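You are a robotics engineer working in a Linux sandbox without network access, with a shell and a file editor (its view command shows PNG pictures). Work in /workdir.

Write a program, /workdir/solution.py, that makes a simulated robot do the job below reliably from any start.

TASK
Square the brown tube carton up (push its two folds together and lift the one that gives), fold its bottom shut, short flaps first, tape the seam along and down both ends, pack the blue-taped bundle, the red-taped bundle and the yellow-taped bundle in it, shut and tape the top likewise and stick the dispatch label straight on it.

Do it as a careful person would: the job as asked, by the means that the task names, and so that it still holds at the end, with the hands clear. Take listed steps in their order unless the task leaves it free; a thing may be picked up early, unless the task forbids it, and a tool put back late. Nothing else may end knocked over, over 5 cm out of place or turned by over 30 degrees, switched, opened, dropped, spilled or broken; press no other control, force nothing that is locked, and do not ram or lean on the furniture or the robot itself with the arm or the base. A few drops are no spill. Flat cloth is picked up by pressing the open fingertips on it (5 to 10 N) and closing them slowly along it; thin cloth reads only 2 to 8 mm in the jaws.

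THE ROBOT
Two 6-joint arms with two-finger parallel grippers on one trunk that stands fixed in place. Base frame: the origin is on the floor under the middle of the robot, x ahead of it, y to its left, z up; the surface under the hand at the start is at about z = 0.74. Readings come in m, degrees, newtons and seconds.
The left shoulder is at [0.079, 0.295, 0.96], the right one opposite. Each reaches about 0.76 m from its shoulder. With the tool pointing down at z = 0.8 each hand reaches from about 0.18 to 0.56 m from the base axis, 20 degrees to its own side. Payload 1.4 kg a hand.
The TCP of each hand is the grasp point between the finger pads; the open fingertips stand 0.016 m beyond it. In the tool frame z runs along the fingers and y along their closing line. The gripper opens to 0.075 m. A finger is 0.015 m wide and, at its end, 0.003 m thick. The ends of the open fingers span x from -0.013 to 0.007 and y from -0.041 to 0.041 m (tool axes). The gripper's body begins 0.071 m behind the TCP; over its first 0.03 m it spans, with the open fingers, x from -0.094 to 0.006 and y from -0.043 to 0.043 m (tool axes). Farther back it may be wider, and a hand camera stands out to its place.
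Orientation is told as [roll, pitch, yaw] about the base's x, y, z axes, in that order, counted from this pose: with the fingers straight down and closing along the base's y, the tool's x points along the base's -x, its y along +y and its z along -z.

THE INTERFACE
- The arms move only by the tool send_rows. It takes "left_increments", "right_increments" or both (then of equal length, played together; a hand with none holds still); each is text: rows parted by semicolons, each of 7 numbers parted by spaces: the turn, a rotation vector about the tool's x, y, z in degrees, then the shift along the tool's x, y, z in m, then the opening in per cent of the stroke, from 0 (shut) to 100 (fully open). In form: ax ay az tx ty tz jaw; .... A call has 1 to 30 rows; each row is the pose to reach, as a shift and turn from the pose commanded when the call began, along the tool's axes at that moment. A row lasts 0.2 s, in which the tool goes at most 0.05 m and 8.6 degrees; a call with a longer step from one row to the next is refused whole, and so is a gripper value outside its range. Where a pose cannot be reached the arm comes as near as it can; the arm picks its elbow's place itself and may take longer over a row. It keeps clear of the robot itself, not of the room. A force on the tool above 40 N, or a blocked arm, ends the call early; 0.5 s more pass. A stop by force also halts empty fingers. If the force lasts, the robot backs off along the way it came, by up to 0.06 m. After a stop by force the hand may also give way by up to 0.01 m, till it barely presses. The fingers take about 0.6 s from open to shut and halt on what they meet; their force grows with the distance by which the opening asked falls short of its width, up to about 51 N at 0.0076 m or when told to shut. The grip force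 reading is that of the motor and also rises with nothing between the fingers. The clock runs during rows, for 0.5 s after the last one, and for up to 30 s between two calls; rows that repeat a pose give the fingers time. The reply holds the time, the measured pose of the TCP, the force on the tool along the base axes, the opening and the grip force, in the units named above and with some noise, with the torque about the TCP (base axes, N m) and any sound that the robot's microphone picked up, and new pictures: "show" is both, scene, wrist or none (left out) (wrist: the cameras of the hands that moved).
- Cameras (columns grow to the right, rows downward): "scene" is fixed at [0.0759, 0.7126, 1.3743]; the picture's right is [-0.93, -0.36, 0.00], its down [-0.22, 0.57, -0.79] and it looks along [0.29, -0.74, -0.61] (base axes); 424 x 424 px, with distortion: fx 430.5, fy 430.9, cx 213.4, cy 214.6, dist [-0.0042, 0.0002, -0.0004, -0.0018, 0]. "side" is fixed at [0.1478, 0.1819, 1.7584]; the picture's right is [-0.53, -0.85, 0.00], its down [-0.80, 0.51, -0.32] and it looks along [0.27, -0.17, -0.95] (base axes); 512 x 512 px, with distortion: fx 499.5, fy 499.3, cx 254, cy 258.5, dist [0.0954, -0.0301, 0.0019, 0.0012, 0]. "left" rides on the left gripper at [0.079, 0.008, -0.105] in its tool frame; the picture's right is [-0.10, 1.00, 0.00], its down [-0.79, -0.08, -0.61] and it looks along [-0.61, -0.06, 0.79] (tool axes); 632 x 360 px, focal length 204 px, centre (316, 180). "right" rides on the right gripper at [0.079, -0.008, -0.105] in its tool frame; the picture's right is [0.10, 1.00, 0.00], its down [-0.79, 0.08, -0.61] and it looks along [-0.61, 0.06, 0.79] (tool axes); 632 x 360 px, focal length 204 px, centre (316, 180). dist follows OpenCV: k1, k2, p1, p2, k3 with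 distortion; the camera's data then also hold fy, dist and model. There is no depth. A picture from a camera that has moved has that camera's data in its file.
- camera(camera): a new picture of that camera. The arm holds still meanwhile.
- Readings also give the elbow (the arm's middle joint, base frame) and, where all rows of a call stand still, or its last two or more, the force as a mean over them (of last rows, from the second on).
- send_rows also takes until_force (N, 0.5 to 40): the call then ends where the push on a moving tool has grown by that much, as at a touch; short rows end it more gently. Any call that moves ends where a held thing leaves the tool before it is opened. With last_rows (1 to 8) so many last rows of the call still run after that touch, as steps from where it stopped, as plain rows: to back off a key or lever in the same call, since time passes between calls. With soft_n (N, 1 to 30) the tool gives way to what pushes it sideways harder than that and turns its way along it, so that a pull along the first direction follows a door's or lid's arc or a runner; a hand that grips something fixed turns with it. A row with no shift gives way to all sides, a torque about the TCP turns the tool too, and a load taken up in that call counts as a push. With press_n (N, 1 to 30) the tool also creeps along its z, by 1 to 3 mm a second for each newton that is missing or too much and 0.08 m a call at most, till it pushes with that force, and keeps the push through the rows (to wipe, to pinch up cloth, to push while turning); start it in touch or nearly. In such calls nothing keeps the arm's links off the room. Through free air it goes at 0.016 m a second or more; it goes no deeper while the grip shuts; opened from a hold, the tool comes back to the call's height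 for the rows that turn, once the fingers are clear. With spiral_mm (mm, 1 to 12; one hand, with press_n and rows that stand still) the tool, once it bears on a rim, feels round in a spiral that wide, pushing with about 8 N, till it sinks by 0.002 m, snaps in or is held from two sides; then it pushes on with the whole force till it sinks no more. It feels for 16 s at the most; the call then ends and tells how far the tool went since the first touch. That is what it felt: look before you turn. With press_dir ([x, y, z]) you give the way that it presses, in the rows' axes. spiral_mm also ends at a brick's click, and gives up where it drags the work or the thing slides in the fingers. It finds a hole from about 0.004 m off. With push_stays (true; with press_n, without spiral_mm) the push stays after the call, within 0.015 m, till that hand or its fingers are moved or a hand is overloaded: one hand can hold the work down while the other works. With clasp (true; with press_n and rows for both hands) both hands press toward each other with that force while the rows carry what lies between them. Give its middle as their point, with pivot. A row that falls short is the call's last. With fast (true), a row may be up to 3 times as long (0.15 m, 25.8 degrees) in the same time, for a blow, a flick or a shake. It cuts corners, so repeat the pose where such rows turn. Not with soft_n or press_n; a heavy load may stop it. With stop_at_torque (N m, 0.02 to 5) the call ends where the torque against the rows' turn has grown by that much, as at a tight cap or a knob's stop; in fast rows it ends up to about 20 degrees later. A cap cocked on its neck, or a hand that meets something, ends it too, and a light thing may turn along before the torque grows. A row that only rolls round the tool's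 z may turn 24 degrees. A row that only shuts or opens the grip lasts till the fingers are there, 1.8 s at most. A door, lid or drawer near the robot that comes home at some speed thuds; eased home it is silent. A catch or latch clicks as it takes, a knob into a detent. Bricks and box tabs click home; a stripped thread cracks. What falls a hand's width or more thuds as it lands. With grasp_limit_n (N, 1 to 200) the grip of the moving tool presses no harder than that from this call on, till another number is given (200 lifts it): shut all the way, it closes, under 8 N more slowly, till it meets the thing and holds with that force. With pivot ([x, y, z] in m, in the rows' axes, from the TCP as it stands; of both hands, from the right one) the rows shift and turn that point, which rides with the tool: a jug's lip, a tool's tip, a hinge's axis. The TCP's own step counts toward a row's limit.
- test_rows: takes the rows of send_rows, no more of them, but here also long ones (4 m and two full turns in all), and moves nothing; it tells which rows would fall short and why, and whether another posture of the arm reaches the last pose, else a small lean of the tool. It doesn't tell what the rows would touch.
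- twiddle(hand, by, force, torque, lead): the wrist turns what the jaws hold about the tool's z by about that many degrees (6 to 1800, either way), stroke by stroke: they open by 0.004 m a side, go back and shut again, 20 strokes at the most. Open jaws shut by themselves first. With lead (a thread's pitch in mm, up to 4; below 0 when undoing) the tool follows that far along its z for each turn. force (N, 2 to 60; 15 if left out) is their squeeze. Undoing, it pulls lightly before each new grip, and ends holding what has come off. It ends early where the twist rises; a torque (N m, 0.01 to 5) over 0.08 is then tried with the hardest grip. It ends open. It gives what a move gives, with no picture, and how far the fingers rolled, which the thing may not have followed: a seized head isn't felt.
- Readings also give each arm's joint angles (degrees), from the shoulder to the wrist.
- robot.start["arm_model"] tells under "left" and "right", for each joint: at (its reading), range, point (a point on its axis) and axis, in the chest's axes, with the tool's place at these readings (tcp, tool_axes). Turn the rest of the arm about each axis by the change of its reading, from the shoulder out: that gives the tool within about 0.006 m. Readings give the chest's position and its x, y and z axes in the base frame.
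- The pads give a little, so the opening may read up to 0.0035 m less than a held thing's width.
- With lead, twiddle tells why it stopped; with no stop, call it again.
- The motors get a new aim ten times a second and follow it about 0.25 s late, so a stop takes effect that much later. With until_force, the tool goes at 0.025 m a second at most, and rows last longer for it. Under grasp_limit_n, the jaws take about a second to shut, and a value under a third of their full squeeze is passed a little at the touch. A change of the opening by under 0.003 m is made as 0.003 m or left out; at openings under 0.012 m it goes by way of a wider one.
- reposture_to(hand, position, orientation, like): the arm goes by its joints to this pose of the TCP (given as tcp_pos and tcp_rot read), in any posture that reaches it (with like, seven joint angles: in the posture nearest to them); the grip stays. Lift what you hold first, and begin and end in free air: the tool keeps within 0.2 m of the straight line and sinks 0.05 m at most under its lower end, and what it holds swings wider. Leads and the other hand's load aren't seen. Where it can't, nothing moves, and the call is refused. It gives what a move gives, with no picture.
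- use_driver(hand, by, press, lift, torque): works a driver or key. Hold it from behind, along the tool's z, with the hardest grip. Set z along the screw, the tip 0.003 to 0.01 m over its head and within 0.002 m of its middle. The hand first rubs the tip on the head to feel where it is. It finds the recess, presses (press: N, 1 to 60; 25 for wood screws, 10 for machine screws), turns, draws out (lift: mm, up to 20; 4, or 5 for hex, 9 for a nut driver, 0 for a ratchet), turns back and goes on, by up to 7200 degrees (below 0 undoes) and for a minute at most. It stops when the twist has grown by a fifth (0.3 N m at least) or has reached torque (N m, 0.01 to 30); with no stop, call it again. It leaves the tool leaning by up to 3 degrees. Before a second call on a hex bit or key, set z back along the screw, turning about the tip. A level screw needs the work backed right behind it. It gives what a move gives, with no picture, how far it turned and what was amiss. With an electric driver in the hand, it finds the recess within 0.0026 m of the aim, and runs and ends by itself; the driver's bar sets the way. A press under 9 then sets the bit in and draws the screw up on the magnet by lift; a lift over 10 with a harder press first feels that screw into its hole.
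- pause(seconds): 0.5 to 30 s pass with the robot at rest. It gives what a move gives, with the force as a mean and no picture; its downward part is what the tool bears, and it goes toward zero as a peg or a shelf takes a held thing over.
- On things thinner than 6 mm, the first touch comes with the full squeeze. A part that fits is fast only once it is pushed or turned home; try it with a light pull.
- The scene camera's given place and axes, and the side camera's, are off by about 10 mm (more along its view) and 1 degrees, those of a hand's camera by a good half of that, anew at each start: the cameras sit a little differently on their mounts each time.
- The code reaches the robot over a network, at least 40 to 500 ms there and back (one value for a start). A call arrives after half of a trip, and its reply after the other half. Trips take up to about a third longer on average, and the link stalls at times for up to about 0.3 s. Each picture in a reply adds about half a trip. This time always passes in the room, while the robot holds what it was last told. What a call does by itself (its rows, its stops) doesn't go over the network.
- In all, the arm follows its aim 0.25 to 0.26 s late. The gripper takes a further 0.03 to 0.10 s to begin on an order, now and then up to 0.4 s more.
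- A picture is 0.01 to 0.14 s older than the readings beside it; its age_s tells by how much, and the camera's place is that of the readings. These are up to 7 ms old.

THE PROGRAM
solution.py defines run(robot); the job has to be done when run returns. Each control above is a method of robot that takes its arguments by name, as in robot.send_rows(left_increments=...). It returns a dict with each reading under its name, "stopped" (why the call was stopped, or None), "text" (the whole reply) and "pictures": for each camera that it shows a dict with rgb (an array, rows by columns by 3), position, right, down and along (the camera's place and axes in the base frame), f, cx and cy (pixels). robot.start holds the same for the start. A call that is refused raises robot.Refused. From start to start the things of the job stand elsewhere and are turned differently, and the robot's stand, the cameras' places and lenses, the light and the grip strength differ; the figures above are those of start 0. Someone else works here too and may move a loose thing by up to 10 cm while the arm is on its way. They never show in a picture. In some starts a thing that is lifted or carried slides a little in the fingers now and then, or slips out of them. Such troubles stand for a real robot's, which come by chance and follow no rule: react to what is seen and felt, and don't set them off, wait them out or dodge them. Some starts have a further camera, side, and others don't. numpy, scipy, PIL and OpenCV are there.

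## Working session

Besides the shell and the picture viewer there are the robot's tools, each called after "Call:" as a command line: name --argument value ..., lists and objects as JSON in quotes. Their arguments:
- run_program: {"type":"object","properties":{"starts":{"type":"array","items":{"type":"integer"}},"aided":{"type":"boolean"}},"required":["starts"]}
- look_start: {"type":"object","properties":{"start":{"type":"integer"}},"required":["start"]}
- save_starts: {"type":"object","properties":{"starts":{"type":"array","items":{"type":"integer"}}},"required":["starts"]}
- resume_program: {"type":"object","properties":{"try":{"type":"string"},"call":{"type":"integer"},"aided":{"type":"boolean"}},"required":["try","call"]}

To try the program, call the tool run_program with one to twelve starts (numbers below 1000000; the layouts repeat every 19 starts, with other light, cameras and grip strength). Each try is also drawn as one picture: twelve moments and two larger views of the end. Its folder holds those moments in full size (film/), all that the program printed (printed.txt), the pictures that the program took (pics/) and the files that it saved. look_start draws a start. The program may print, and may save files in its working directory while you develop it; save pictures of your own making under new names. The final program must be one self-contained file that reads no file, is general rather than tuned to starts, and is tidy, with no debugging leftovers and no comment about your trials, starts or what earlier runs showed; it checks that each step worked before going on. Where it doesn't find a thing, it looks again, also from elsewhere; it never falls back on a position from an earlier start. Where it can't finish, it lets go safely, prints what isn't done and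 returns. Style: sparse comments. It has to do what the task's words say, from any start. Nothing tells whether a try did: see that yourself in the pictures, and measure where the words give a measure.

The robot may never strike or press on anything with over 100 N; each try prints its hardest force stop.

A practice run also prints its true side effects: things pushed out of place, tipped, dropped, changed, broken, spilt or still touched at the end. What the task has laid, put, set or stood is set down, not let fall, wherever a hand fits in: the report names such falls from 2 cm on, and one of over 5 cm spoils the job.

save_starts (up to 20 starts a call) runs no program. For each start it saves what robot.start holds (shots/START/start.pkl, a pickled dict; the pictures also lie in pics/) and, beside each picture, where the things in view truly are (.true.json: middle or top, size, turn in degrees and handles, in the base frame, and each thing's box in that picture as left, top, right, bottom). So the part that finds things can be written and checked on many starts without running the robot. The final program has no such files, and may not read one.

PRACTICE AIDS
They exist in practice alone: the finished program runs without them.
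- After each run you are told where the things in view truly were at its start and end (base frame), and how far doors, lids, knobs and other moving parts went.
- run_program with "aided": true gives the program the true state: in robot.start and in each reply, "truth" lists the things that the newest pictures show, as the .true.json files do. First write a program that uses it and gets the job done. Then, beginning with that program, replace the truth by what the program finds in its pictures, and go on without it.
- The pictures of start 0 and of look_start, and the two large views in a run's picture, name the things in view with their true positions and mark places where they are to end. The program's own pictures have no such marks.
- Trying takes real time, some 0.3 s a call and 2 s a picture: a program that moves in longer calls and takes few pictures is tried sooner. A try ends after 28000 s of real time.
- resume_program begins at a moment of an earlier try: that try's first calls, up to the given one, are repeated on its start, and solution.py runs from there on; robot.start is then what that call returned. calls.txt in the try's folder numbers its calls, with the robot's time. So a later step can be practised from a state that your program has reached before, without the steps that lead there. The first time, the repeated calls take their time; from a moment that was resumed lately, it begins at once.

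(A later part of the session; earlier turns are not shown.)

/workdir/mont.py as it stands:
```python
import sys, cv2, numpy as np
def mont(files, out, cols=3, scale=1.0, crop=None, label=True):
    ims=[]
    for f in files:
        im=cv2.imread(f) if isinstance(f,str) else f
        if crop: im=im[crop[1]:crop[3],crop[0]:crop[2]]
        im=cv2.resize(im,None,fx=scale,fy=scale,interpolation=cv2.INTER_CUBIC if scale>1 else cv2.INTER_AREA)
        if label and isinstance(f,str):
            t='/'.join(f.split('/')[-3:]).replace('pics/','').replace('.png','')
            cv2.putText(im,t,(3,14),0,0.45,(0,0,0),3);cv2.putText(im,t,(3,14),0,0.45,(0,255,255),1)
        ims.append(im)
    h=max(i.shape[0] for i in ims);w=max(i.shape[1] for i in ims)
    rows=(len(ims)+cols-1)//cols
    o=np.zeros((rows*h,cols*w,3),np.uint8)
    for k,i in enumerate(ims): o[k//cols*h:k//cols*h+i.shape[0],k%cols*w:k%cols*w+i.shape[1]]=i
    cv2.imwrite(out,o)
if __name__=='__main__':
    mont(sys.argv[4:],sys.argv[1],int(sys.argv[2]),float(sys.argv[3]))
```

```bash
cd /workdir && cat src/90_packing.py src/95_run.py
```

```text
# ---------------------------------------------------------------- turning the carton over

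class Turning(Taping):
    @plan(swing=(-20, 10, 50), left_lean=(50, 65, 78), camera=EITHER, right_lean=(40, 55, 68))
    def toppling(self, carton, c):
        foot = carton.wall(3).along(CARD / 2, 0, -carton.height)

        def left(angle, height, out=0.0):
            return with_point(TIP, foot.turned(ry(angle)) @ vec(out, 0, height), foot.R @ aim(180 + c.swing, c.left_lean, 90 * sign(c.camera)))

        def right(angle, out=0.0):
            return with_point(TIP, foot.turned(ry(angle)) @ vec(-0.167 - out, 0, 0.155), foot.R @ ry(0.3 * angle) @ aim(0, c.right_lean))

        lying = Lying(carton.at.turned(rz(180)).along(y=0.2), 90, OPEN, True)
        lefts = left(column(0, 20, 45, 80, 82), column(0.045, 0.045, 0.15, 0.155, 0.24), column(0.03, 0, 0, 0, 0))
        ease = least(self.ease(self.stance("left", lefts), self.stance("right", right(column(0, 20, 45, 45, 45), column(0.03, 0, 0, 0, 0)), 90)),
                     self.room(Box(foot, (-0.17, -0.125, 0), (0.185, 0.125, 0.17))), self.room(Box(foot, (-0.1, -0.125, 0.1), (0.12, 0.125, 0.25))),
                     self.support(Box(foot, (0, -0.11, 0), (0.185, 0.11, 0))) + 5)
        return SimpleNamespace(ease=ease, left=left, right=right, lying=lying, ready={"left": (left(0, 0.045, 0.03), 0), "right": (right(0, 0.03), 90)})

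    def topple(self):
        """The right hand tips the carton over; the left first stops its foot, then catches it and lets it down."""
        m, upright = self.prepare(self.toppling), self.carton
        first = vec(0, 5, 10, 15, 20)
        self.move(0.05, left=m.left(0, 0.045, 0.003), right=m.right(0, 0.004))
        self.move(0.05, left=m.left(first, 0.045), right=m.right(first))
        self.move(0.12, left=[m.left(20, 0.045, 0.02), m.left(45, 0.15)])
        self.move(0.05, right=m.right(vec(25, 30, 35, 40, 45)))
        self.move(0.06, left=[m.left(vec(55, 65), 0.15), m.left(vec(72, 80), 0.155), m.left(82, 0.24)])
        self.place(m.lying)
        self.review(HANDS, upright)

    def lay_down(self):
        def uses(carton):
            return [(self.toppling, carton), (self.grasping, Lying(carton.at.turned(rz(180)).along(y=0.2), 90, OPEN, True), "right")]

        if self.well_placed(uses, 10, self.sliding, self.slide, x=(0.3, 0.43, 0.6), y=(-0.32, -0.13, 0.1), yaw=(140, 178, 215)):
            self.topple()

    def turn_over(self):
        self.persist(lambda: isinstance(self.carton, Lying), self.lay_down)


# ---------------------------------------------------------------- packing

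# The hand's way in: its place along the carton, its height over the table, and its shares of the lean and of the way to a slot.
WAY_IN = np.array([(-0.015, 0.265, 1, 0), (-0.015, 0.225, 1, 0), (0.004, 0.215, 0.75, 0), (0.002, 0.185, 0, 0), (0, 0.13, 0, 0),
                   (0, 0.09, 0, 0.46), (0, 0.055, 0, 1), (0, 0.036, 0, 1)])


class Packing(Turning):
    @plan(lean=(10, 20, 24), near_tilt=(3, 10, 17, 1), far_tilt=(-26, -18, -12, 1), middle_tilt=(-14, -2, 6, 1))
    def packing(self, carton, c):
        slots = (0.041, c.near_tilt), (-0.047, c.far_tilt), (-0.003, c.middle_tilt)

        def put(slot, along, height, leant, aside):
            across, tilt = slots[slot]
            return carton.at @ Pose(vec(along, aside * across, height), rx(aside * tilt) @ aim(180, leant * c.lean))

        above = self.stance("left", put(0, *WAY_IN[[0, 2, 3]].T[..., None]))
        inside = [self.stance("left", put(slot, *WAY_IN[6:].T[..., None])) for slot in range(3)]
        ease = least(*map(self.ease, [above, *inside]), *[15 + arm.gap(carton.leaf(k), FINGERS) for arm in inside for k in range(4)])
        return SimpleNamespace(ease=ease, put=put, ready={"left": (put(0, *WAY_IN[0]), 0)})

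    def put_in(self, bundle, slot):
        if self.best(self.taking, self.at[bundle.name], bundle, lean=(0, 0, 0)).ease < 5:
            self.park(bundle)
        self.lift(bundle, self.taking, bundle, lean=(0, 0, 0))
        m, meant = self.prepare(self.packing), self.grips[bundle.name]
        self.check_grip(bundle)
        way = (m.put(slot, *WAY_IN.T) @ meant.inv() @ self.grips[bundle.name]).listed()
        self.move(0.06, left=way[:-1])
        self.set_down(bundle, way[-1], 62)
        self.move(0.1, left=[way[-1].along(z=-0.04), m.put(slot, 0, vec(0.14, 0.2, 0.245), vec(0, 0.25, 0.75), 0)])
        if not self.shows_inside(bundle):
            self.look_for(bundle)
            raise Trouble("the %s is not in the carton" % bundle.name)
        self.packed.append(bundle.name)

    def advance_packing(self, bundle, slot):
        if self.carton.bulk().distance(self.at[bundle.name].p[None] + 0.03 * UP) < -0.01:
            self.stand_by(self.best(self.packing, self.carton))
            if self.shows_inside(bundle):
                del self.boxes[bundle.name]
                return self.packed.append(bundle.name)
            self.look_for(bundle)
        elif self.stands_well(lambda carton: [(self.packing, carton)], 3, **FOLDING_SPOTS):
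            self.put_in(bundle, slot)

    def shows_inside(self, bundle):
        points = self.carton.at @ vec(*np.meshgrid(np.arange(-0.1, 0.1, 0.005), np.arange(-0.075, 0.076, 0.005)), 0.035)
        return (evidence(self.shoot("left"), bundle.colour, points) > 0.3).sum() > 6

    def pack(self):
        self.packed = []
        for slot, bundle in enumerate(BUNDLES):
            self.persist(lambda: bundle.name in self.packed, lambda: self.advance_packing(bundle, slot))


# ---------------------------------------------------------------- labelling

LABEL_BALLS = np.array([(x, y, LABEL_HEIGHT - 0.008 - 0.35 * (x + 0.045), 0.016) for x in (-0.02, 0.01, 0.04) for y in (-0.024, 0, 0.024)])
NIPPED = vec(0.012 - LABEL_HALF[0], 0, 0)


class Labelling(Packing):
    @plan(swing=(-35, 0, 35, 8), lean=(58, 70, 80), camera=EITHER, end=EITHER, along=(-0.04, 0, 0.04, 8), pad_yaw=(-180, 0, 180, 0), pad_lean=(5, 35, 65))
    def labelling(self, carton, hand, c):
        place = carton.frame @ Pose(vec(c.along, 0.038, CARD / 2), rz(90 + 90 * sign(c.end)))

        def grip(lean, ahead=0.0, up=0.0):
            return with_point(TIP, NIPPED + vec(ahead, 0, up), aim(c.swing, lean, 90 * sign(c.camera)))

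        def taken(back=0.0, up=0.0):
            return self.at[LABEL.name] @ grip(c.lean, -back, LABEL_HEIGHT + up)

        def laid(ahead, up, slid=Pose()):
            return place @ slid.inv() @ grip(c.lean - 5, ahead - 0.005, up)

        def pad(up):
            return place @ with_point(TIP, vec(0.025, 0, up), aim(c.pad_yaw, c.pad_lean))

        taking = self.stance(hand, taken(column(0.035, 0, 0.04), column(0.01, 0, 0.07)), 35)
        laying = self.stance(hand, laid(column(0.02, 0, -0.04), column(0.09, 0.006, 0.025)))
        ease = least(self.ease(taking, avoid=[carton.bulk()], without=[LABEL.name]), 10 + laying.gap(carton.bulk(), FINGERS),
                     self.ease(laying, self.stance(OTHER[hand], pad(column(0.11, 0, 0)), 30)))
        return SimpleNamespace(ease=ease, grip=grip, taken=taken, laid=laid, pad=pad, place=place, ready={hand: (taken(0.035, 0.01), 35)})

    def label_shows(self, views, at):
        """The fit of a label that lies flat at about this pose, or None."""
        fit = adjust(lambda v: LABEL.shapes(at @ spot(*v, z=-LABEL_HEIGHT)), (0, 0, 0), (0.01, 0.01, 5), views, (20, 10, 5, 3))
        return fit if fit.share > 0.5 and fit.matched > 20 else None

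    def label_in_hand(self, hand, flat):
        """How the drooping label is shifted and turned in the fingers."""
        def sheet(v):
            at = flat @ spot(*v[:3], z=0) @ Pose(NIPPED, ry(v[3]) @ rx(v[4]))
            edges = [at @ vec(x, vec(-1, 1) * LABEL_HALF[1], -v[5] * x * x) for x in np.linspace(-0.012, 0.102, 4)]
            return [("white", [np.vstack(pair) for pair in zip(edges, edges[1:])])]

        other = OTHER[hand]
        self.peer(other, flat.p, slope=(45, 70, 89), distance=(0.17, 0.22, 0.4), avoid=self.wary(0.03))
        fit = adjust(sheet, (0, 0, 0, 0, 0, 1), (0.004, 0.004, 5, 8, 6, 1), self.views_of_load(hand, other, *self.fixed), (20, 10, 5, 3))
        return spot(*fit.values[:3], z=0) if fit.share > 0.6 and fit.matched > 20 else Pose()

    def take_label(self, hand, m):
        self.stand_by(m)
        if not self.check(LABEL, hand):
            return False
        self.exact(**{hand: m.taken()})
        self.grip(hand, 0)
        self.move(0.06, **{hand: m.taken(vec(0.01, 0.04, 0.05), vec(0.015, 0.07, 0.12))})
        self.hold(hand, m.grip(m.c.lean, up=LABEL_HEIGHT), LABEL_BALLS)
        if self.label_shows(self.views_of_load(hand, hand, *self.fixed), self.at[LABEL.name].moved(z=LABEL_HEIGHT)):
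            self.hold(hand)
            return False
        self.label = "in hand"
        return True

    def lay_label(self, hand, m):
        """One hand lays the label down, far end first, and lets go of it once the other presses on it."""
        other = OTHER[hand]
        self.go(hand, m.laid(0.02, 0.09), 0.15)
        self.grip(other, 30)
        slid = self.label_in_hand(hand, self.tool(hand) @ m.grip(90).inv())
        self.go(other, m.pad(0.11))
        self.inspect(HANDS)
        m = self.suited(self.labelling, self.carton, hand, m.c)
        self.label = "laid"
        self.hold(hand)
        self.move(0.04, **{hand: m.laid(vec(0.02, 0.017, 0.012, 0.006, 0), vec(0.09, 0.06, 0.04, 0.02, 0.006), slid)})
        self.move(0.06, **{other: [m.pad(0.03), m.pad(0.004), pushing(other, m.pad(0), -5 * UP)]})
        self.grip(hand, 20)
        self.move(0.04, **{hand: m.laid(vec(-0.025, -0.04), vec(0.012, 0.025), slid)})
        self.move(0.06, **{other: [m.pad(0.003), m.pad(0.09)]})
        self.rest(other, hand)

    def advance_label(self):
        carton = self.carton
        if self.label == "laid":
            return self.wipe(carton.frame @ self.label_place)
        if self.label == "on feeder":
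            self.labeller = max(HANDS, key=lambda hand: self.best(self.labelling, carton, hand).ease)
        hand, m = self.labeller, self.best(self.labelling, carton, self.labeller, **self.label_grip)
        if self.label == "on feeder" and m.ease < 5:
            for hand in HANDS:
                goal, ease = self.best_spot(lambda at: [(self.labelling, carton.but(at=at), hand), (self.sliding, carton, at)],
                                            x=(0.3, carton.at.p[0], 0.6), y=(-0.3, carton.at.p[1], 0.25), yaw=(100, carton.at.yaw % 360, 200))
                if ease > m.ease + 5:
                    return self.slide(goal)
        if self.label == "in hand" or self.take_label(self.labeller, m):
            self.label_grip = {name: getattr(m.c, name) for name in ("swing", "lean", "camera")}
            self.label_place = carton.frame.inv() @ m.place
            self.lay_label(self.labeller, m)

    def stick(self):
        self.label, self.label_grip = "on feeder", {}
        self.persist(lambda: self.label == "rubbed down", self.advance_label, 8)
        place = self.carton.frame @ self.label_place
        self.rest("left")
        self.peer("right", place.p, slope=(50, 75, 89), avoid=self.wary(0.03))
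        fit = self.label_shows(self.shoot("right", *self.fixed), place)
        if not fit or abs(fit.values[2]) > 8:
            raise Trouble("the label does not lie straight on the carton")

    @plan(turn=(-25, 0, 25), end=EITHER, lean=(-10, 15, 45), hold_at=(-0.1, 0, 0.1, 1), hold_yaw=(-180, 0, 180, 0), hold_lean=(10, 45, 65))
    def wiping(self, carton, hand, place, c):
        def pad(along, up):
            return place @ with_point(TIP, vec(along * sign(c.end), 0, up), aim(90 - 90 * sign(c.end) + c.turn, c.lean))

        def steady(up):
            return carton.frame @ with_point(TIP, vec(c.hold_at, -0.068, up), aim(c.hold_yaw, c.hold_lean))

        arms = self.stance(hand, pad(column(0.05, 0.05, -0.05), column(0.05, 0, 0)), 75), self.stance(OTHER[hand], steady(column(0.05, 0, 0)))
        return SimpleNamespace(ease=self.ease(*arms), pad=pad, steady=steady, ready={hand: (pad(0.045, 0.05), 25), OTHER[hand]: (steady(0.05), 0)})

    def wipe(self, place):
        """One hand steadies the carton while the other rubs the label down."""
        hand = max(HANDS, key=lambda hand: self.best(self.wiping, self.carton, hand, place).ease)
        other, m = OTHER[hand], self.best(self.wiping, self.carton, hand, place)
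        self.stand_by(m)
        self.move(0.08, **{other: [m.steady(0.006), pushing(other, m.steady(0.002), -5 * UP)]})
        self.bear_down(other, 10)
        for jaw in (25, 70):
            self.move(0.08, jaw={hand: jaw}, **{hand: [m.pad(0.048, 0.015), m.pad(0.048, 0.003)]})
            self.move(0.05, **{hand: [pushing(hand, m.pad(vec(0.048, -0.052), 0), -4 * UP), m.pad(-0.052, 0.015)]})
        self.move(0.08, **{hand: m.pad(0.045, 0.05), other: [m.steady(0.006), m.steady(0.05)]})
        self.label = "rubbed down"

    def gun_at_home(self):
        far, turned = self.at[GUN.name].gap(self.homes[GUN.name]) if GUN.name in self.homes else (0, 0)
        return far < 0.025 and turned < 12

    def finish(self):
        self.persist(self.gun_at_home, lambda: self.bring_gun(self.homes[GUN.name]))
        self.rest()

    def give_up(self):
        for step in (self.free_hands, self.finish):
            try:
                step()
            except (Trouble, self.robot.Refused):
                pass


# ---------------------------------------------------------------- the job

def run(robot):
    job = Labelling(robot)
    steps = [("find the things", job.survey), ("clear the work place", job.clear_table), ("square the carton up", job.square_up),
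             ("stand it bottom up", job.stand_up), ("shut and tape the bottom", job.close), ("turn the carton over", job.turn_over),
             ("stand it top up", lambda: job.stand_up(job.packing)), ("pack the bundles", job.pack), ("shut and tape the top", job.close),
             ("stick the label on", job.stick), ("put the tape gun back", job.finish)]
    for k, (_, step) in enumerate(steps):
        try:
            step()
        except (Trouble, robot.Refused) as trouble:
            print("Not done: %s. Reason: %s." % ("; ".join(name for name, _ in steps[k:]), trouble))
            return job.give_up()
```

```bash
cd /workdir && ./rg 136_start21 168 216 200; echo ------; ./rg 136_start22 524 582 200
```

```text
 170 inspect True L(0.345 0.111 -88.4) c79 f[1 -1 -2 0] share [0.74] n 421 true(0.337 0.105 0.742 -89.0)
 170 == stand_up
 170 plan grasping 37 [facing=1 lean=41.5 along=-0.0223 bend=15.8] 0.1s
 170 spot (0.400 -0.040 103.3) 36 9.7s
 170 STAND right (0.400 -0.040 103.3) t=360
 170 plan standing 33 [facing=0.642 lean=42.6 along=-0.0176 bend=15.1 last=79.2] 1.2s
 171 R[349 -10 946.1] f[-0.1 -1.4 2.] r2 w51.8 
 175 inspect True L(0.345 0.112 -88.7) c78 f[0 -1 -1 0] share [0.94] n 546 true(0.337 0.105 0.742 -89.0)
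 176 R[252 57 900.0] f[1.6 1.4 -0.3] r5 w51.8 
 177 R[253 57 917.1] f[0.1 0.7 -0.6] r2 w2.6 car(329 112 746 -90) bb-10 ft3 lw75
 178 R[422 -73 1030.1] f[-0.4 0.3 1.3] r9 w2.6 car(278 -48 887 -78) bb-1 ft1
 179 R[479 -55 973.1] f[-0. 0. -1.2] r3 w2.6 car(311 -45 871 -78) bb10 lw80
 180 R[478 -56 967.3] f[0.3 0. -0.8] r2 w37.8 car(302 -44 871 -80) bb1
 181 R[478 -93 1000.3] f[0.1 -0. 1.] r2 w37.8 
 184 inspect True C(0.397 -0.035 99.6) c82 f[-1 -5 -1 5] share [0.93] n 525 true(0.302 -0.044 0.871 -80.0)
 184 == close
 184 taped False 
 184 plan spreading 23 [lean=60.4 along=0.0182] 0.1s
 184 plan spreading -16 [lean=84 along=-0.00917] 0.1s
 184 plan hauling 47 [lean=76.9 along=0.0951] 0.2s
 184 plan hauling 11 [lean=56.8 along=0.03] 0.2s
 184 plan hauling 53 [lean=74.9 along=0.0921] 0.1s
 184 plan hauling 34 [lean=50.5 along=0.0757] 0.2s
 184 plan spreading 23 [lean=60.4 along=0.0182] 0.1s
 184 SPREAD 3 left t=419
 184 plan spreading 23 [lean=60.4 along=0.0182] 0.1s
 186 L[275 401 985.5] f[-0.1 -0.1 -0.1] r1 w30.1 
 190 inspect True C(0.394 -0.035 101.2) c81 f[0 -3 0 5] share [0.79] n 281 true(0.302 -0.044 0.871 -80.0)
 191 L[467 -14 977.6] f[0.8 -1.3 -1.1] r2 w30.1 
 192 L[467 -14 978.2] f[0.6 -0.9 -1.2] r1 w2.6 car(305 -43 871 -79) bb4
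 193 L[467 -14 979.1] f[-0.1 0.5 -0.2] r1 w2.6 
 194 L[495 -9 975.1] f[-1.5 0.7 -2.7] r2 w2.6 car(311 -43 888 -79) bb-8 bt-3
 195 L[479 -11 979.1] f[0.1 -0.7 -0.3] r6 w2.6 car(304 -42 876 -80) bb-4 bt-1
 196 L[477 -12 978.6] f[0. -0.1 0.1] r3 w22.7 car(305 -41 871 -80) bb-1
 197 L[473 27 1001.1] f[-0.3 0.6 0.8] r2 w22.7 
 200 inspect True C(0.397 -0.033 101.0) c80 f[6 -2 0 2] share [0.88] n 325 true(0.305 -0.041 0.871 -80.0)
 200 taped False 
 200 plan hauling 52 [lean=75.4 along=0.0925] 0.2s
 200 plan hauling -23 [lean=57.4 along=0.03] 0.2s
 200 plan hauling 61 [lean=74.4 along=0.0902] 0.2s
 200 plan hauling 29 [lean=49.6 along=0.0682] 0.2s
 200 plan creasing 27 [swing=6.63 lean=71.8 along=-0.00812] 0.1s
 200 CREASE 2 t=452
 200 plan creasing 27 [swing=6.63 lean=71.8 along=-0.00812] 0.1s
 201 L[472 26 1001.2] f[-0.3 0.8 0.9] r1 w2.2 car(308 -41 872 -80)
 205 inspect False C(0.397 -0.033 101.0) c80 f[6 -2 0 2] share [0.03] n 12 true(0.258 -0.256 0.889 -83.0)
 205 TROUBLE in crease: the carton is not where it was
 205 FREE_HANDS t=461
 <214 stopped in row 14 (left hand): the held thing left the tool
 214 TROUBLE in move: a move was cut short (stopped in row 14 (left hand): the hel
------
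 524 shows_inside True 
 524 == close
 524 taped False 
 524 plan hauling 11 [lean=72.5 along=0.0878] 0.2s
 524 plan hauling 11 [lean=76.5 along=0.0879] 0.2s
 524 plan hauling 11 [lean=69.2 along=0.0872] 0.2s
 524 plan hauling 11 [lean=74 along=0.088] 0.2s
 524 plan creasing 32 [swing=-1.51 lean=71.6 along=-0.00278] 0.1s
 524 CREASE 2 t=928
 524 plan creasing 32 [swing=-1.51 lean=71.6 along=-0.00278] 0.1s
 525 L[442 131 970.8] f[0.1 -0.1 0.2] r1 w0.0 
 529 inspect True C(0.440 0.135 102.0) c90 f[5 2 -6 6] share [0.95] n 457 true(0.367 0.119 0.792 102.0)
 530 L[470 -21 926.2] f[0.8 -1.4 -0.2] r2 w0.0 
 531 L[458 32 917.4] f[1.4 8.3 -16.1] r21 w0.0 b(398 159 765 -168) car(361 156 792 101) lt2 r(493 182 765 -169) y(446 172 765 -168)
 532 L[465 -0 957.9] f[-0.3 0.3 0.2] r4 w0.0 lt-3
 532 TROUBLE in crease: a short flap has caught on a long one
 532 FREE_HANDS t=942
 540 locate None C(0.434 0.172 101.2) c90 f[2 0 -2 6] share [0.92, 0.93, 0.83, 0.71, 0.57, 0.54, 0.52] n 375 true(0.361 0.156 0.792 101.0)
 540 taped False 
 540 plan spreading 49 [lean=32.4 along=0.0394] 0.1s
 540 plan spreading 50 [lean=33.9 along=0.0426] 0.1s
 540 plan hauling 36 [lean=61.3 along=0.0865] 0.2s
 540 plan hauling 28 [lean=75.6 along=0.0886] 0.2s
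 540 plan hauling 36 [lean=56.1 along=0.0852] 0.2s
 540 plan hauling 37 [lean=74.1 along=0.0887] 0.2s
 540 plan spreading 50 [lean=33.9 along=0.0426] 0.1s
 540 SPREAD 1 right t=951
 540 plan spreading 50 [lean=33.9 along=0.0426] 0.1s
 542 R[352 53 1037.4] f[-0.1 0.2 0.3] r3 w29.6 
 546 inspect True C(0.435 0.173 101.1) c90 f[4 1 -3 7] share [0.9] n 368 true(0.361 0.156 0.792 101.0)
 547 R[362 115 901.8] f[0.1 0.2 -0.4] r2 w29.6 
 548 R[364 116 902.2] f[-0.1 0.2 -0.4] r2 w2.6 
 549 R[365 115 902.6] f[-0. 0. 0.3] r2 w2.6 
 550 R[349 111 899.3] f[-0.3 -0.2 -2.8] r6 w2.6 ft-15
 551 R[359 113 902.0] f[-0.6 -0.6 0.9] r6 w2.6 ft-6
 552 R[359 114 901.7] f[-0.2 -0. 0.] r2 w22.6 
 553 R[361 88 941.3] f[-0.1 -0.1 0.6] r7 w22.6 
 556 inspect True C(0.435 0.173 101.4) c90 f[6 -3 -4 6] share [0.84] n 338 true(0.361 0.156 0.792 101.0)
 556 taped False 
 556 plan spreading 0 [lean=73.8 along=-0.00312] 0.1s
 556 plan spreading -18 [lean=85 along=0.09] 0.1s
 556 plan hauling 36 [lean=61.5 along=0.0863] 0.2s
 556 plan hauling 27 [lean=76.1 along=0.0886] 0.2s
 556 plan hauling 36 [lean=55.5 along=0.085] 0.2s
 556 plan hauling 36 [lean=74.2 along=0.0896] 0.1s
 556 plan spreading 0 [lean=73.8 along=-0.00312] 0.1s
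 556 SPREAD 3 left t=972
 556 plan spreading 0 [lean=73.8 along=-0.00312] 0.1s
 558 L[274 403 984.6] f[-0.2 0. 0.9] r1 w30.0 
 562 inspect True C(0.435 0.173 101.0) c90 f[2 -3 -4 5] share [0.88] n 397 true(0.361 0.156 0.792 101.0)
 563 L[514 186 910.2] f[-0.2 -1.3 -1.6] r3 w30.0 
 564 L[510 184 909.8] f[1.3 -1.4 -1.3] r4 w2.6 
 565 L[511 185 909.3] f[1.3 -1.7 -1.5] r6 w2.6 
 566 L[532 189 906.6] f[-0.1 -0.9 -3.4] r9 w2.6 bt-14
 567 L[521 186 909.6] f[0.4 -1. -1.] r4 w2.6 bt-5
 568 L[522 187 909.6] f[0.7 -1.3 -1.2] r2 w22.6 bt-7
 569 L[513 230 913.9] f[-0.7 0.6 0.5] r5 w22.6 
 572 inspect True C(0.435 0.171 100.7) c91 f[1 -6 -1 -7] share [0.91] n 425 true(0.361 0.156 0.792 101.0)
 572 taped False 
 572 plan hauling 18 [lean=57 along=0.0376] 0.1s
 572 plan hauling 17 [lean=80.4 along=0.0817] 0.2s
 572 plan hauling 36 [lean=55 along=0.0851] 0.1s
 572 plan hauling 37 [lean=74.1 along=0.0883] 0.2s
 572 plan creasing 35 [swing=-0.761 lean=72.2 along=0.00022] 0.1s
 572 CREASE 2 t=994
 572 plan creasing 35 [swing=-0.761 lean=72.2 along=0.00022] 0.1s
 573 L[513 230 914.2] f[-0.9 0.5 0.5] r2 w2.6 bt-5
 577 inspect False C(0.435 0.171 100.7) c91 f[1 -6 -1 -7] share [0.01] n 6 true(0.327 -0.031 0.778 104.0)
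 577 TROUBLE in crease: the carton is not where it was
 577 FREE_HANDS t=1001
 579 L[461 26 932.6] f[0.1 0.5 0.5] r1 w29.6 b(354 -33 751 -168) car(326 -32 775 104) r(427 -17 767 -168) y(390 -25 759 -168)
 <580 heard: thud, thud, thud
 580 L[452 70 976.8] f[-0.4 0.8 0.2] r3 w29.6 gun(596 -166 769 70) b(308 -46 55 94) car(509 -29 141 -35) r(323 -133 45 89) y(293 -85 51 94)
 <581 reposture_to> heard: thud
```

```bash
cd /workdir && ./rg 136_start27 574 720 200 'plan hauling\|^ *[0-9]* plan spreading'
```

```text
 575 L[274 402 985.3] f[-0.2 0.1 0.9] r2 w0.0 
 579 inspect True C(0.399 0.039 85.1) c91 f[3 -15 17 -7] share [0.78] n 405 true(0.325 0.048 0.792 83.0)
 580 L[390 -89 925.7] f[0.3 -1.9 -1.4] r5 w0.0 
 <581 the left wrist leant on something, up to 13 N | stopped in row 21 (left hand): the arm was blocked (hand on something outside); th
 581 L[396 -27 856.7] f[0. 0. 0.] r2 w0.0 b(362 23 765 174) car(326 34 792 84) lt82 r(459 14 765 173) y(411 19 765 174)
 581 TROUBLE in move: a move was cut short (stopped in row 21 (left hand): the arm
 581 FREE_HANDS t=1368
 583 L[398 53 933.8] f[1. 2.7 0.1] r6 w0.0 b(366 84 765 173) car(329 95 792 83) lt44 rt-7 r(462 74 765 173) y(415 79 765 173)
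 590 locate None C(0.401 0.090 84.3) c90 f[5 -7 18 -7] share [0.87, 0.85, 0.85, 0.73, 0.62, 0.54, 0.54] n 413 true(0.329 0.095 0.792 83.0)
 590 taped False 
 590 plan creasing 35 [swing=0.00168 lean=72.3 along=2.93e-05] 0.1s
 590 CREASE 2 t=1382
 590 plan creasing 35 [swing=0.00168 lean=72.3 along=2.93e-05] 0.1s
 595 inspect True C(0.401 0.089 84.5) c91 f[5 -6 18 -7] share [0.67] n 299 true(0.329 0.095 0.792 83.0)
 596 L[388 -38 923.6] f[0.5 -0.4 0.4] r5 w0.0 rt-0
 597 L[390 25 835.2] f[0.3 -0. -3.1] r4 w0.0 lt100
 598 L[388 -48 958.1] f[0.1 -0.1 -0.1] r1 w0.0 lt52
 601 inspect True C(0.401 0.089 84.7) c92 f[5 -6 54 -7] share [0.94] n 363 true(0.329 0.095 0.792 83.0)
 601 taped False 
 601 plan creasing 34 [swing=2.25 lean=71.9 along=-5.05e-05] 0.1s
 601 CREASE 0 t=1409
 601 plan creasing 34 [swing=2.25 lean=71.9 along=-5.05e-05] 0.1s
 603 R[274 -403 984.2] f[-0.2 0. 0.6] r1 w0.0 
 607 inspect True C(0.402 0.089 83.2) c90 f[2 -6 54 -7] share [0.8] n 374 true(0.329 0.095 0.792 83.0)
 608 R[418 237 927.1] f[0.5 1.6 -0.7] r1 w0.0 
 609 R[402 151 829.1] f[0.2 -0.6 -3.1] r7 w0.0 lt42 rt105
 610 R[416 227 958.4] f[-0.1 -0.4 0.2] r4 w0.0 rt56
 613 inspect True C(0.401 0.087 83.7) c89 f[52 -4 54 -6] share [0.91] n 324 true(0.329 0.095 0.792 83.0)
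 613 taped False 
 613 plan trapping -16 [lean=50 along=0.07 swing=-2.34 last=71.6] 0.3s
 613 spot (0.385 0.032 96.1) 12 5.2s
 613 HAUL 3 left (0.385 0.032 96.1) t=1439
 615 L[274 403 986.8] f[0. 0.2 -0.9] r1 w30.0 
 619 inspect True C(0.402 0.087 84.6) c90 f[52 -7 54 -6] share [0.85] n 511 true(0.329 0.095 0.792 83.0)
 620 L[492 109 902.5] f[-0.1 -0.1 0.5] r6 w30.0 
 621 L[493 109 902.8] f[-0.1 -0.2 0.1] r1 w2.6 
 622 L[493 110 902.7] f[-0.3 0.1 0.3] r1 w2.6 
 623 L[458 67 903.6] f[-0.8 -4.2 -2.] r8 w2.6 b(341 24 765 -178) car(303 29 792 92) bt-0 r(438 29 765 -178) y(390 27 765 -178)
 624 L[459 71 902.4] f[0.5 0.1 -2.5] r5 w2.6 
 627 inspect True C(0.379 0.034 94.3) c91 f[52 -7 51 1] share [0.82] n 480 true(0.303 0.029 0.792 93.0)
 628 L[465 71 903.1] f[-0.7 0.8 0.6] r3 w2.6 bt-6
 629 L[465 71 902.1] f[-0.1 0. 0.1] r1 w22.6 
 630 L[464 108 927.6] f[-0.3 1.1 1.6] r1 w22.6 
 633 inspect True C(0.379 0.034 94.8) c90 f[53 -7 50 -4] share [0.85] n 493 true(0.303 0.029 0.792 93.0)
 633 taped False 
 633 plan trapping 23 [lean=76.7 along=0.0951 swing=3.42 last=62.4] 0.3s
 633 TRAP t=1481
 633 plan trapping 23 [lean=76.7 along=0.0951 swing=3.42 last=62.4] 0.3s
 634 L[464 109 928.7] f[0.1 0.4 0.9] r1 w29.6 
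 640 inspect True C(0.378 0.033 94.0) c88 f[60 -8 48 -6] share [0.87] n 566 true(0.303 0.029 0.792 93.0)
 641 L[459 132 902.8] f[-0.3 -0.2 0.] r6 w29.6 
 642 L[459 132 902.7] f[-0.1 -0.5 0.] r1 w2.6 
 643 L[459 133 902.2] f[-0.1 -0.2 -0.] r1 w2.6 
 644 R[347 119 812.8] f[0.6 1.7 -6.7] r7 w0.0 lt87 rt127
 645 L[413 129 887.0] f[1.2 -1.4 -7.1] r9 w2.6 bt38
 646 R[323 62 928.2] f[-0.3 -1.2 1.3] r1 w0.0 rt86
 647 L[410 129 887.4] f[0.1 0.1 -3.4] r3 w2.6 bt41
 648 L[419 129 894.7] f[0.5 0.2 -0.3] r0 w2.6 bt31 lt85
 649 L[419 129 894.7] f[0.6 0.1 -0.3] r1 w22.6 bt26 rt84
 650 L[414 173 905.5] f[0.1 0.3 0.4] r4 w22.6 
 653 inspect True C(0.377 0.034 94.9) c89 f[86 -8 86 29] share [0.75] n 463 true(0.303 0.029 0.792 93.0)
 653 taped False 
 653 plan rolling 22 [lean=77.8 along=0.0929 last=67.6] 0.1s
 653 plan rolling 14 [lean=78.1 along=0.0917 last=63.4] 0.1s
 653 plan rolling 22 [lean=77.8 along=0.0929 last=67.6] 0.1s
 653 ROLL_IN 1 left t=1520
 653 plan rolling 22 [lean=77.8 along=0.0929 last=67.6] 0.1s
 655 L[416 173 906.2] f[-0.4 0.6 0.3] r2 w29.6 
 659 inspect True C(0.376 0.034 94.3) c91 f[87 -7 87 26] share [0.93] n 590 true(0.303 0.029 0.792 93.0)
 660 L[283 120 905.2] f[0.4 -1.7 -0.6] r3 w29.6 
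 661 L[282 120 905.3] f[1.4 -3.5 -1.2] r2 w2.6 
 662 L[282 120 904.9] f[1.8 -5. -1.9] r7 w2.6 
 664 L[327 123 890.7] f[-0.9 -0.7 -2.1] r5 w2.6 ft39 rt86
 665 L[319 122 897.0] f[-1.2 -0.4 -0.6] r6 w2.6 ft29
 666 L[316 122 896.4] f[0.1 -0.9 -0.5] r3 w22.6 
 667 L[319 167 902.8] f[-0. 0.8 0.2] r4 w22.6 
 670 inspect True C(0.377 0.035 93.9) c91 f[88 31 88 27] share [0.9] n 660 true(0.303 0.029 0.792 93.0)
 670 taped False 
 670 plan taping -51 [lean=12 astride_at=0.0602 astride_swing=-0.606 astride_lean=38.4 aside_at=0.011 aside_off=0.02 aside_swing=79.9 aside_lean=33.9] 1.4s
 670 plan flattening 15 [along=0.0195 left_swing=75.2 right_swing=27.7 left_lean=42 right_lean=53.9] 0.2s
 670 spot (0.414 -0.001 153.6) 8 7.6s
 670 HAUL 3 left (0.414 -0.001 153.6) t=1551
 671 L[319 167 902.5] f[-0.1 0.8 0.2] r1 w29.6 
 675 inspect True C(0.377 0.034 94.1) c90 f[88 32 88 28] share [0.85] n 571 true(0.303 0.029 0.792 93.0)
 676 L[426 106 895.6] f[0.4 -0.8 -0.5] r3 w29.6 
 677 L[426 106 895.0] f[0.5 -1. -0.8] r2 w2.6 
 678 L[426 106 895.5] f[0. 0.4 0.6] r5 w2.6 
 679 L[368 41 884.6] f[0.8 1. -0.6] r2 w3.0 b(388 -74 765 -125) car(361 -101 792 145) bt46 lt87 r(442 7 765 -125) y(415 -32 765 -125)
 680 L[368 43 882.4] f[-0.4 4. -1.1] r6 w3.0 
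 683 inspect True C(0.402 -0.031 146.9) c92 f[88 31 88 46] share [0.82] n 446 true(0.361 -0.100 0.792 146.0)
 684 L[371 66 881.1] f[0.1 5.3 -0.9] r5 w2.6 car(377 -78 792 151) r(449 37 765 -120) y(425 -5 765 -119)
 685 L[370 61 882.1] f[-1.3 0.9 -2.] r3 w2.6 
 688 inspect True C(0.411 -0.005 151.4) c92 f[87 30 89 49] share [0.88] n 455 true(0.377 -0.078 0.792 151.0)
 689 L[379 78 896.6] f[-0.4 -0.5 -0.3] r4 w2.6 bt28 lt84
 690 L[379 78 896.6] f[-0.5 -0.4 -0.3] r2 w22.6 
 691 L[338 90 910.6] f[-4.8 1.6 2.2] r3 w22.6 
 694 inspect True C(0.412 -0.005 151.6) c93 f[87 31 89 31] share [0.75] n 472 true(0.377 -0.079 0.792 151.0)
 694 taped False 
 694 plan taping 11 [lean=-0.469 astride_at=0.0602 astride_swing=-1.71 astride_lean=44.8 aside_at=0.00659 aside_off=0.021 aside_swing=28.6 aside_lean=39.5] 1.5s
 694 plan flattening 30 [along=0.00179 left_swing=5.3 right_swing=0.241 left_lean=49.6 right_lean=47.6] 0.2s
 694 FLATTEN t=1598
 694 plan flattening 30 [along=0.00179 left_swing=5.3 right_swing=0.241 left_lean=49.6 right_lean=47.6] 0.2s
 695 L[338 90 910.7] f[-5.3 1.8 2.5] r3 w2.2 rt84
 701 inspect False C(0.412 -0.005 151.6) c93 f[87 31 89 31] share [0.15] n 120 true(0.398 -0.036 0.792 102.0)
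 701 TROUBLE in flatten: the carton is not where it was
 701 FREE_HANDS t=1614
 <716 stopped in row 15 (left hand): the held thing left the tool
 716 TROUBLE in move: a move was cut short (stopped in row 15 (left hand): the hel
```

```bash
cd /workdir && ./rg 136_start23 715 770 200 | head -50
```

```text
 715 inspect True C(0.442 -0.120 140.2) c90 f[90 91 90 90] share [0.72] n 240 true(0.400 -0.195 0.792 141.0)
 715 taped True 
 715 taped True 
 715 == stick
 715 STICK t=1741
 715 plan labelling -8 [swing=-35 lean=70.2 camera=-0.7 end=0.399 along=6.31e-05 pad_yaw=63.3 pad_lean=34.8] 0.3s
 715 plan labelling -12 [swing=35 lean=58 camera=0.958 end=0.164 along=-0.0364 pad_yaw=-17.5 pad_lean=44.3] 0.3s
 715 plan labelling -8 [swing=-35 lean=70.2 camera=-0.7 end=0.399 along=6.31e-05 pad_yaw=63.3 pad_lean=34.8] 0.3s
 715 spot (0.407 0.085 132.8) 28 4.3s
 715 SLIDE (0.407 0.085 132.8) t=1741
 715 plan sliding 52 [left_along=-0.00303 left_yaw=-45.5 left_lean=19.6 right_along=0.0092 right_yaw=65.9 right_lean=17.3] 0.4s
 717 R[414 -426 803.2] f[-0.4 -0.3 1.] r1 w0.0 
 722 inspect True C(0.443 -0.123 140.5) c90 f[90 91 90 91] share [0.85] n 644 true(0.400 -0.195 0.792 141.0)
 723 L[372 -60 843.3] f[0.4 -0.3 -9.8] r10 w0.0 R[501 -190 840.0] f[0.3 0.1 -8.4] r10 w0.0 
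 724 L[347 157 845.0] f[-1.1 3.6 -6.7] r10 w0.0 R[454 9 841.3] f[-0.9 4. -7.7] r11 w0.0 car(361 17 792 132)
 725 L[347 153 897.4] f[-0.2 -0.1 1.] r3 w0.0 R[462 11 897.8] f[-0.4 -0.3 0.9] r0 w0.0 
 729 inspect True C(0.410 0.079 132.0) c89 f[90 91 90 93] share [0.82] n 621 true(0.361 0.017 0.792 132.0)
 729 plan labelling 26 [swing=-5.3 lean=64.8 camera=-0.745 end=1 along=-0.000126 pad_yaw=155 pad_lean=35.8] 0.3s
 729 plan labelling 16 [swing=-19.2 lean=72.4 camera=0.303 end=-0.893 along=0.00884 pad_yaw=-102 pad_lean=34.3] 0.3s
 729 plan labelling 26 [swing=-5.3 lean=64.8 camera=-0.745 end=1 along=-0.000126 pad_yaw=155 pad_lean=35.8] 0.3s
 729 TAKE_LABEL left namespace(ease=np.fl t=1782
 731 L[347 153 897.9] f[-0.1 0. 0.8] r1 w26.0 
 735 check label True (0.681 -0.172 -10.4) true(0.705 -0.185 0.815 -101.0)
 736 L[638 -161 814.0] f[1.1 -0.8 -1.] r14 w26.0 
 737 L[636 -164 813.5] f[0.5 -0.5 -0.4] r5 w26.0 
 738 L[637 -162 814.7] f[0.6 -0.6 -0.] r2 w26.0 
 739 L[638 -164 816.6] f[-0.8 0.5 0.5] r1 w0.0 
 740 L[588 -155 935.1] f[-2.3 1.6 1.2] r5 w0.0 
 743 label_shows (array([0.01 , 0.004, 0.339]), np.float64(0.76)) true(0.705 -0.185 0.815 -101.0)
 743 plan labelling 28 [swing=-3.5 lean=63.4 camera=-1 end=0.187 along=-0.000934 pad_yaw=153 pad_lean=34.9] 0.3s
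 743 plan labelling 15 [swing=-18.7 lean=72.2 camera=0.34 end=-0.768 along=0.0117 pad_yaw=163 pad_lean=36] 0.3s
 743 plan labelling 28 [swing=-3.5 lean=63.4 camera=-1 end=0.187 along=-0.000934 pad_yaw=153 pad_lean=34.9] 0.3s
 743 TAKE_LABEL left namespace(ease=np.fl t=1809
 744 L[587 -154 933.1] f[-2. 1.3 1.3] r1 w26.0 
 748 check label True (0.682 -0.169 -10.2) true(0.705 -0.185 0.815 -101.0)
 749 L[639 -159 812.7] f[0.6 -0.4 -0.5] r14 w26.0 
 750 L[637 -162 815.2] f[-0. -0.1 0.2] r1 w26.0 
 751 L[637 -161 813.2] f[-0.9 0.5 0.6] r1 w0.0 
 752 L[588 -152 933.4] f[-3. 2.1 1.4] r8 w0.0 
 755 label_shows (array([0.009, 0.001, 0.116]), np.float64(0.73)) true(0.705 -0.185 0.815 -101.0)
 755 plan labelling 29 [swing=-3.45 lean=63.1 camera=-0.306 end=0.686 along=-0.00125 pad_yaw=148 pad_lean=35.1] 0.3s
 755 plan labelling 14 [swing=-18.5 lean=71.7 camera=0.733 end=-0.89 along=0.0122 pad_yaw=165 pad_lean=34] 0.3s
 755 plan labelling 29 [swing=-3.45 lean=63.1 camera=-0.306 end=0.686 along=-0.00125 pad_yaw=148 pad_lean=35.1] 0.3s
 755 TAKE_LABEL left namespace(ease=np.fl t=1827
 756 L[588 -151 932.4] f[-1.5 0.8 1.] r1 w26.0 
 760 check label True (0.682 -0.169 -9.9) true(0.705 -0.185 0.815 -101.0)
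 761 L[637 -161 813.8] f[1.6 -0.9 -0.9] r13 w26.0 
 762 L[637 -162 816.6] f[-0.1 0.2 0.4] r11 w26.0 
 763 L[638 -160 813.0] f[0.1 -0. 0.2] r13 w26.0 
 764 L[638 -160 813.9] f[0.3 -0.1 0.1] r3 w0.0 
```

```bash
cd /workdir && python3 mont.py v/m.png 1 1.2 runs/136_start23/o_0735.jpg runs/136_start23/o_0760.jpg; grep -h "check label\|label_shows" runs/136_start{24,29,32,33,34}/log.txt | cut -c1-130; grep -h "check label" runs/136_start23/log.txt | awk 'NR%15==1' | cut -c1-120; grep "^carton\|tape gun (" runs/136_start23/log.txt | head -2 | cut -c1-300
```

```text
 863   check label True (0.683 -0.307 -0.7) true(0.685 -0.300 0.815 -90.0)
 871   label_shows None true(0.628 -0.301 0.912 -89.0)
 905   label_shows (array([-0.002, -0.006,  0.762]), np.float64(0.96)) true(0.456 -0.082 0.845 -120.0)
 799   check label True (0.498 -0.321 -8.8) true(0.517 -0.321 0.815 -99.0)
 805   label_shows None true(0.460 -0.309 0.904 -102.0)
 839   label_shows (array([ 0.002,  0.001, -1.429]), np.float64(1.0)) true(0.295 -0.030 0.845 -168.0)
 641   check label True (0.523 -0.429 17.7) true(0.520 -0.439 0.815 -74.0)
 647   label_shows None true(0.460 -0.452 0.908 -79.0)
 681   label_shows (array([-0.005,  0.001, -1.947]), np.float64(1.0)) true(0.340 -0.211 0.845 33.0)
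 906   check label False (0.586 -0.359 2.8) true(0.584 -0.354 0.815 -87.0)
 910   check label True (0.586 -0.359 2.8) true(0.584 -0.354 0.815 -87.0)
 917   label_shows None true(0.526 -0.357 0.914 -85.0)
 951   label_shows (array([-0.003, -0.004, -0.19 ]), np.float64(0.85)) true(0.346 -0.131 0.845 -139.0)
 874   check label True (0.657 -0.343 -8.1) true(0.679 -0.331 0.815 -97.0)
 881   label_shows None true(0.621 -0.325 0.909 -96.0)
 915   label_shows (array([-0.001, -0.002,  1.638]), np.float64(0.99)) true(0.433 -0.071 0.845 -119.0)
 735   check label True (0.681 -0.172 -10.4) true(0.705 -0.185 0.815 -101.0)
 933   check label True (0.681 -0.169 -9.9) true(0.705 -0.185 0.815 -101.0)
1131   check label True (0.682 -0.169 -9.8) true(0.705 -0.185 0.815 -101.0)
1325   check label True (0.682 -0.169 -9.8) true(0.705 -0.185 0.815 -101.0)
1520   check label True (0.682 -0.169 -9.7) true(0.705 -0.185 0.815 -101.0)
1718   check label True (0.681 -0.169 -9.8) true(0.705 -0.185 0.815 -101.0)
1915   check label True (0.682 -0.169 -9.9) true(0.705 -0.185 0.815 -101.0)
2114   check label True (0.682 -0.169 -9.9) true(0.705 -0.185 0.815 -101.0)
carton (0.330 -0.004 -71.0)  tape gun (0.436 -0.390 4.4)  blue bundle (0.431 0.194 -3.5)  red bundle (0.463 0.273 1.0)  yellow bundle (0.484 0.388 19.1)  label (0.689 -0.176 -10.7)  leaflet (0.800 0.166 -0.4)
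```

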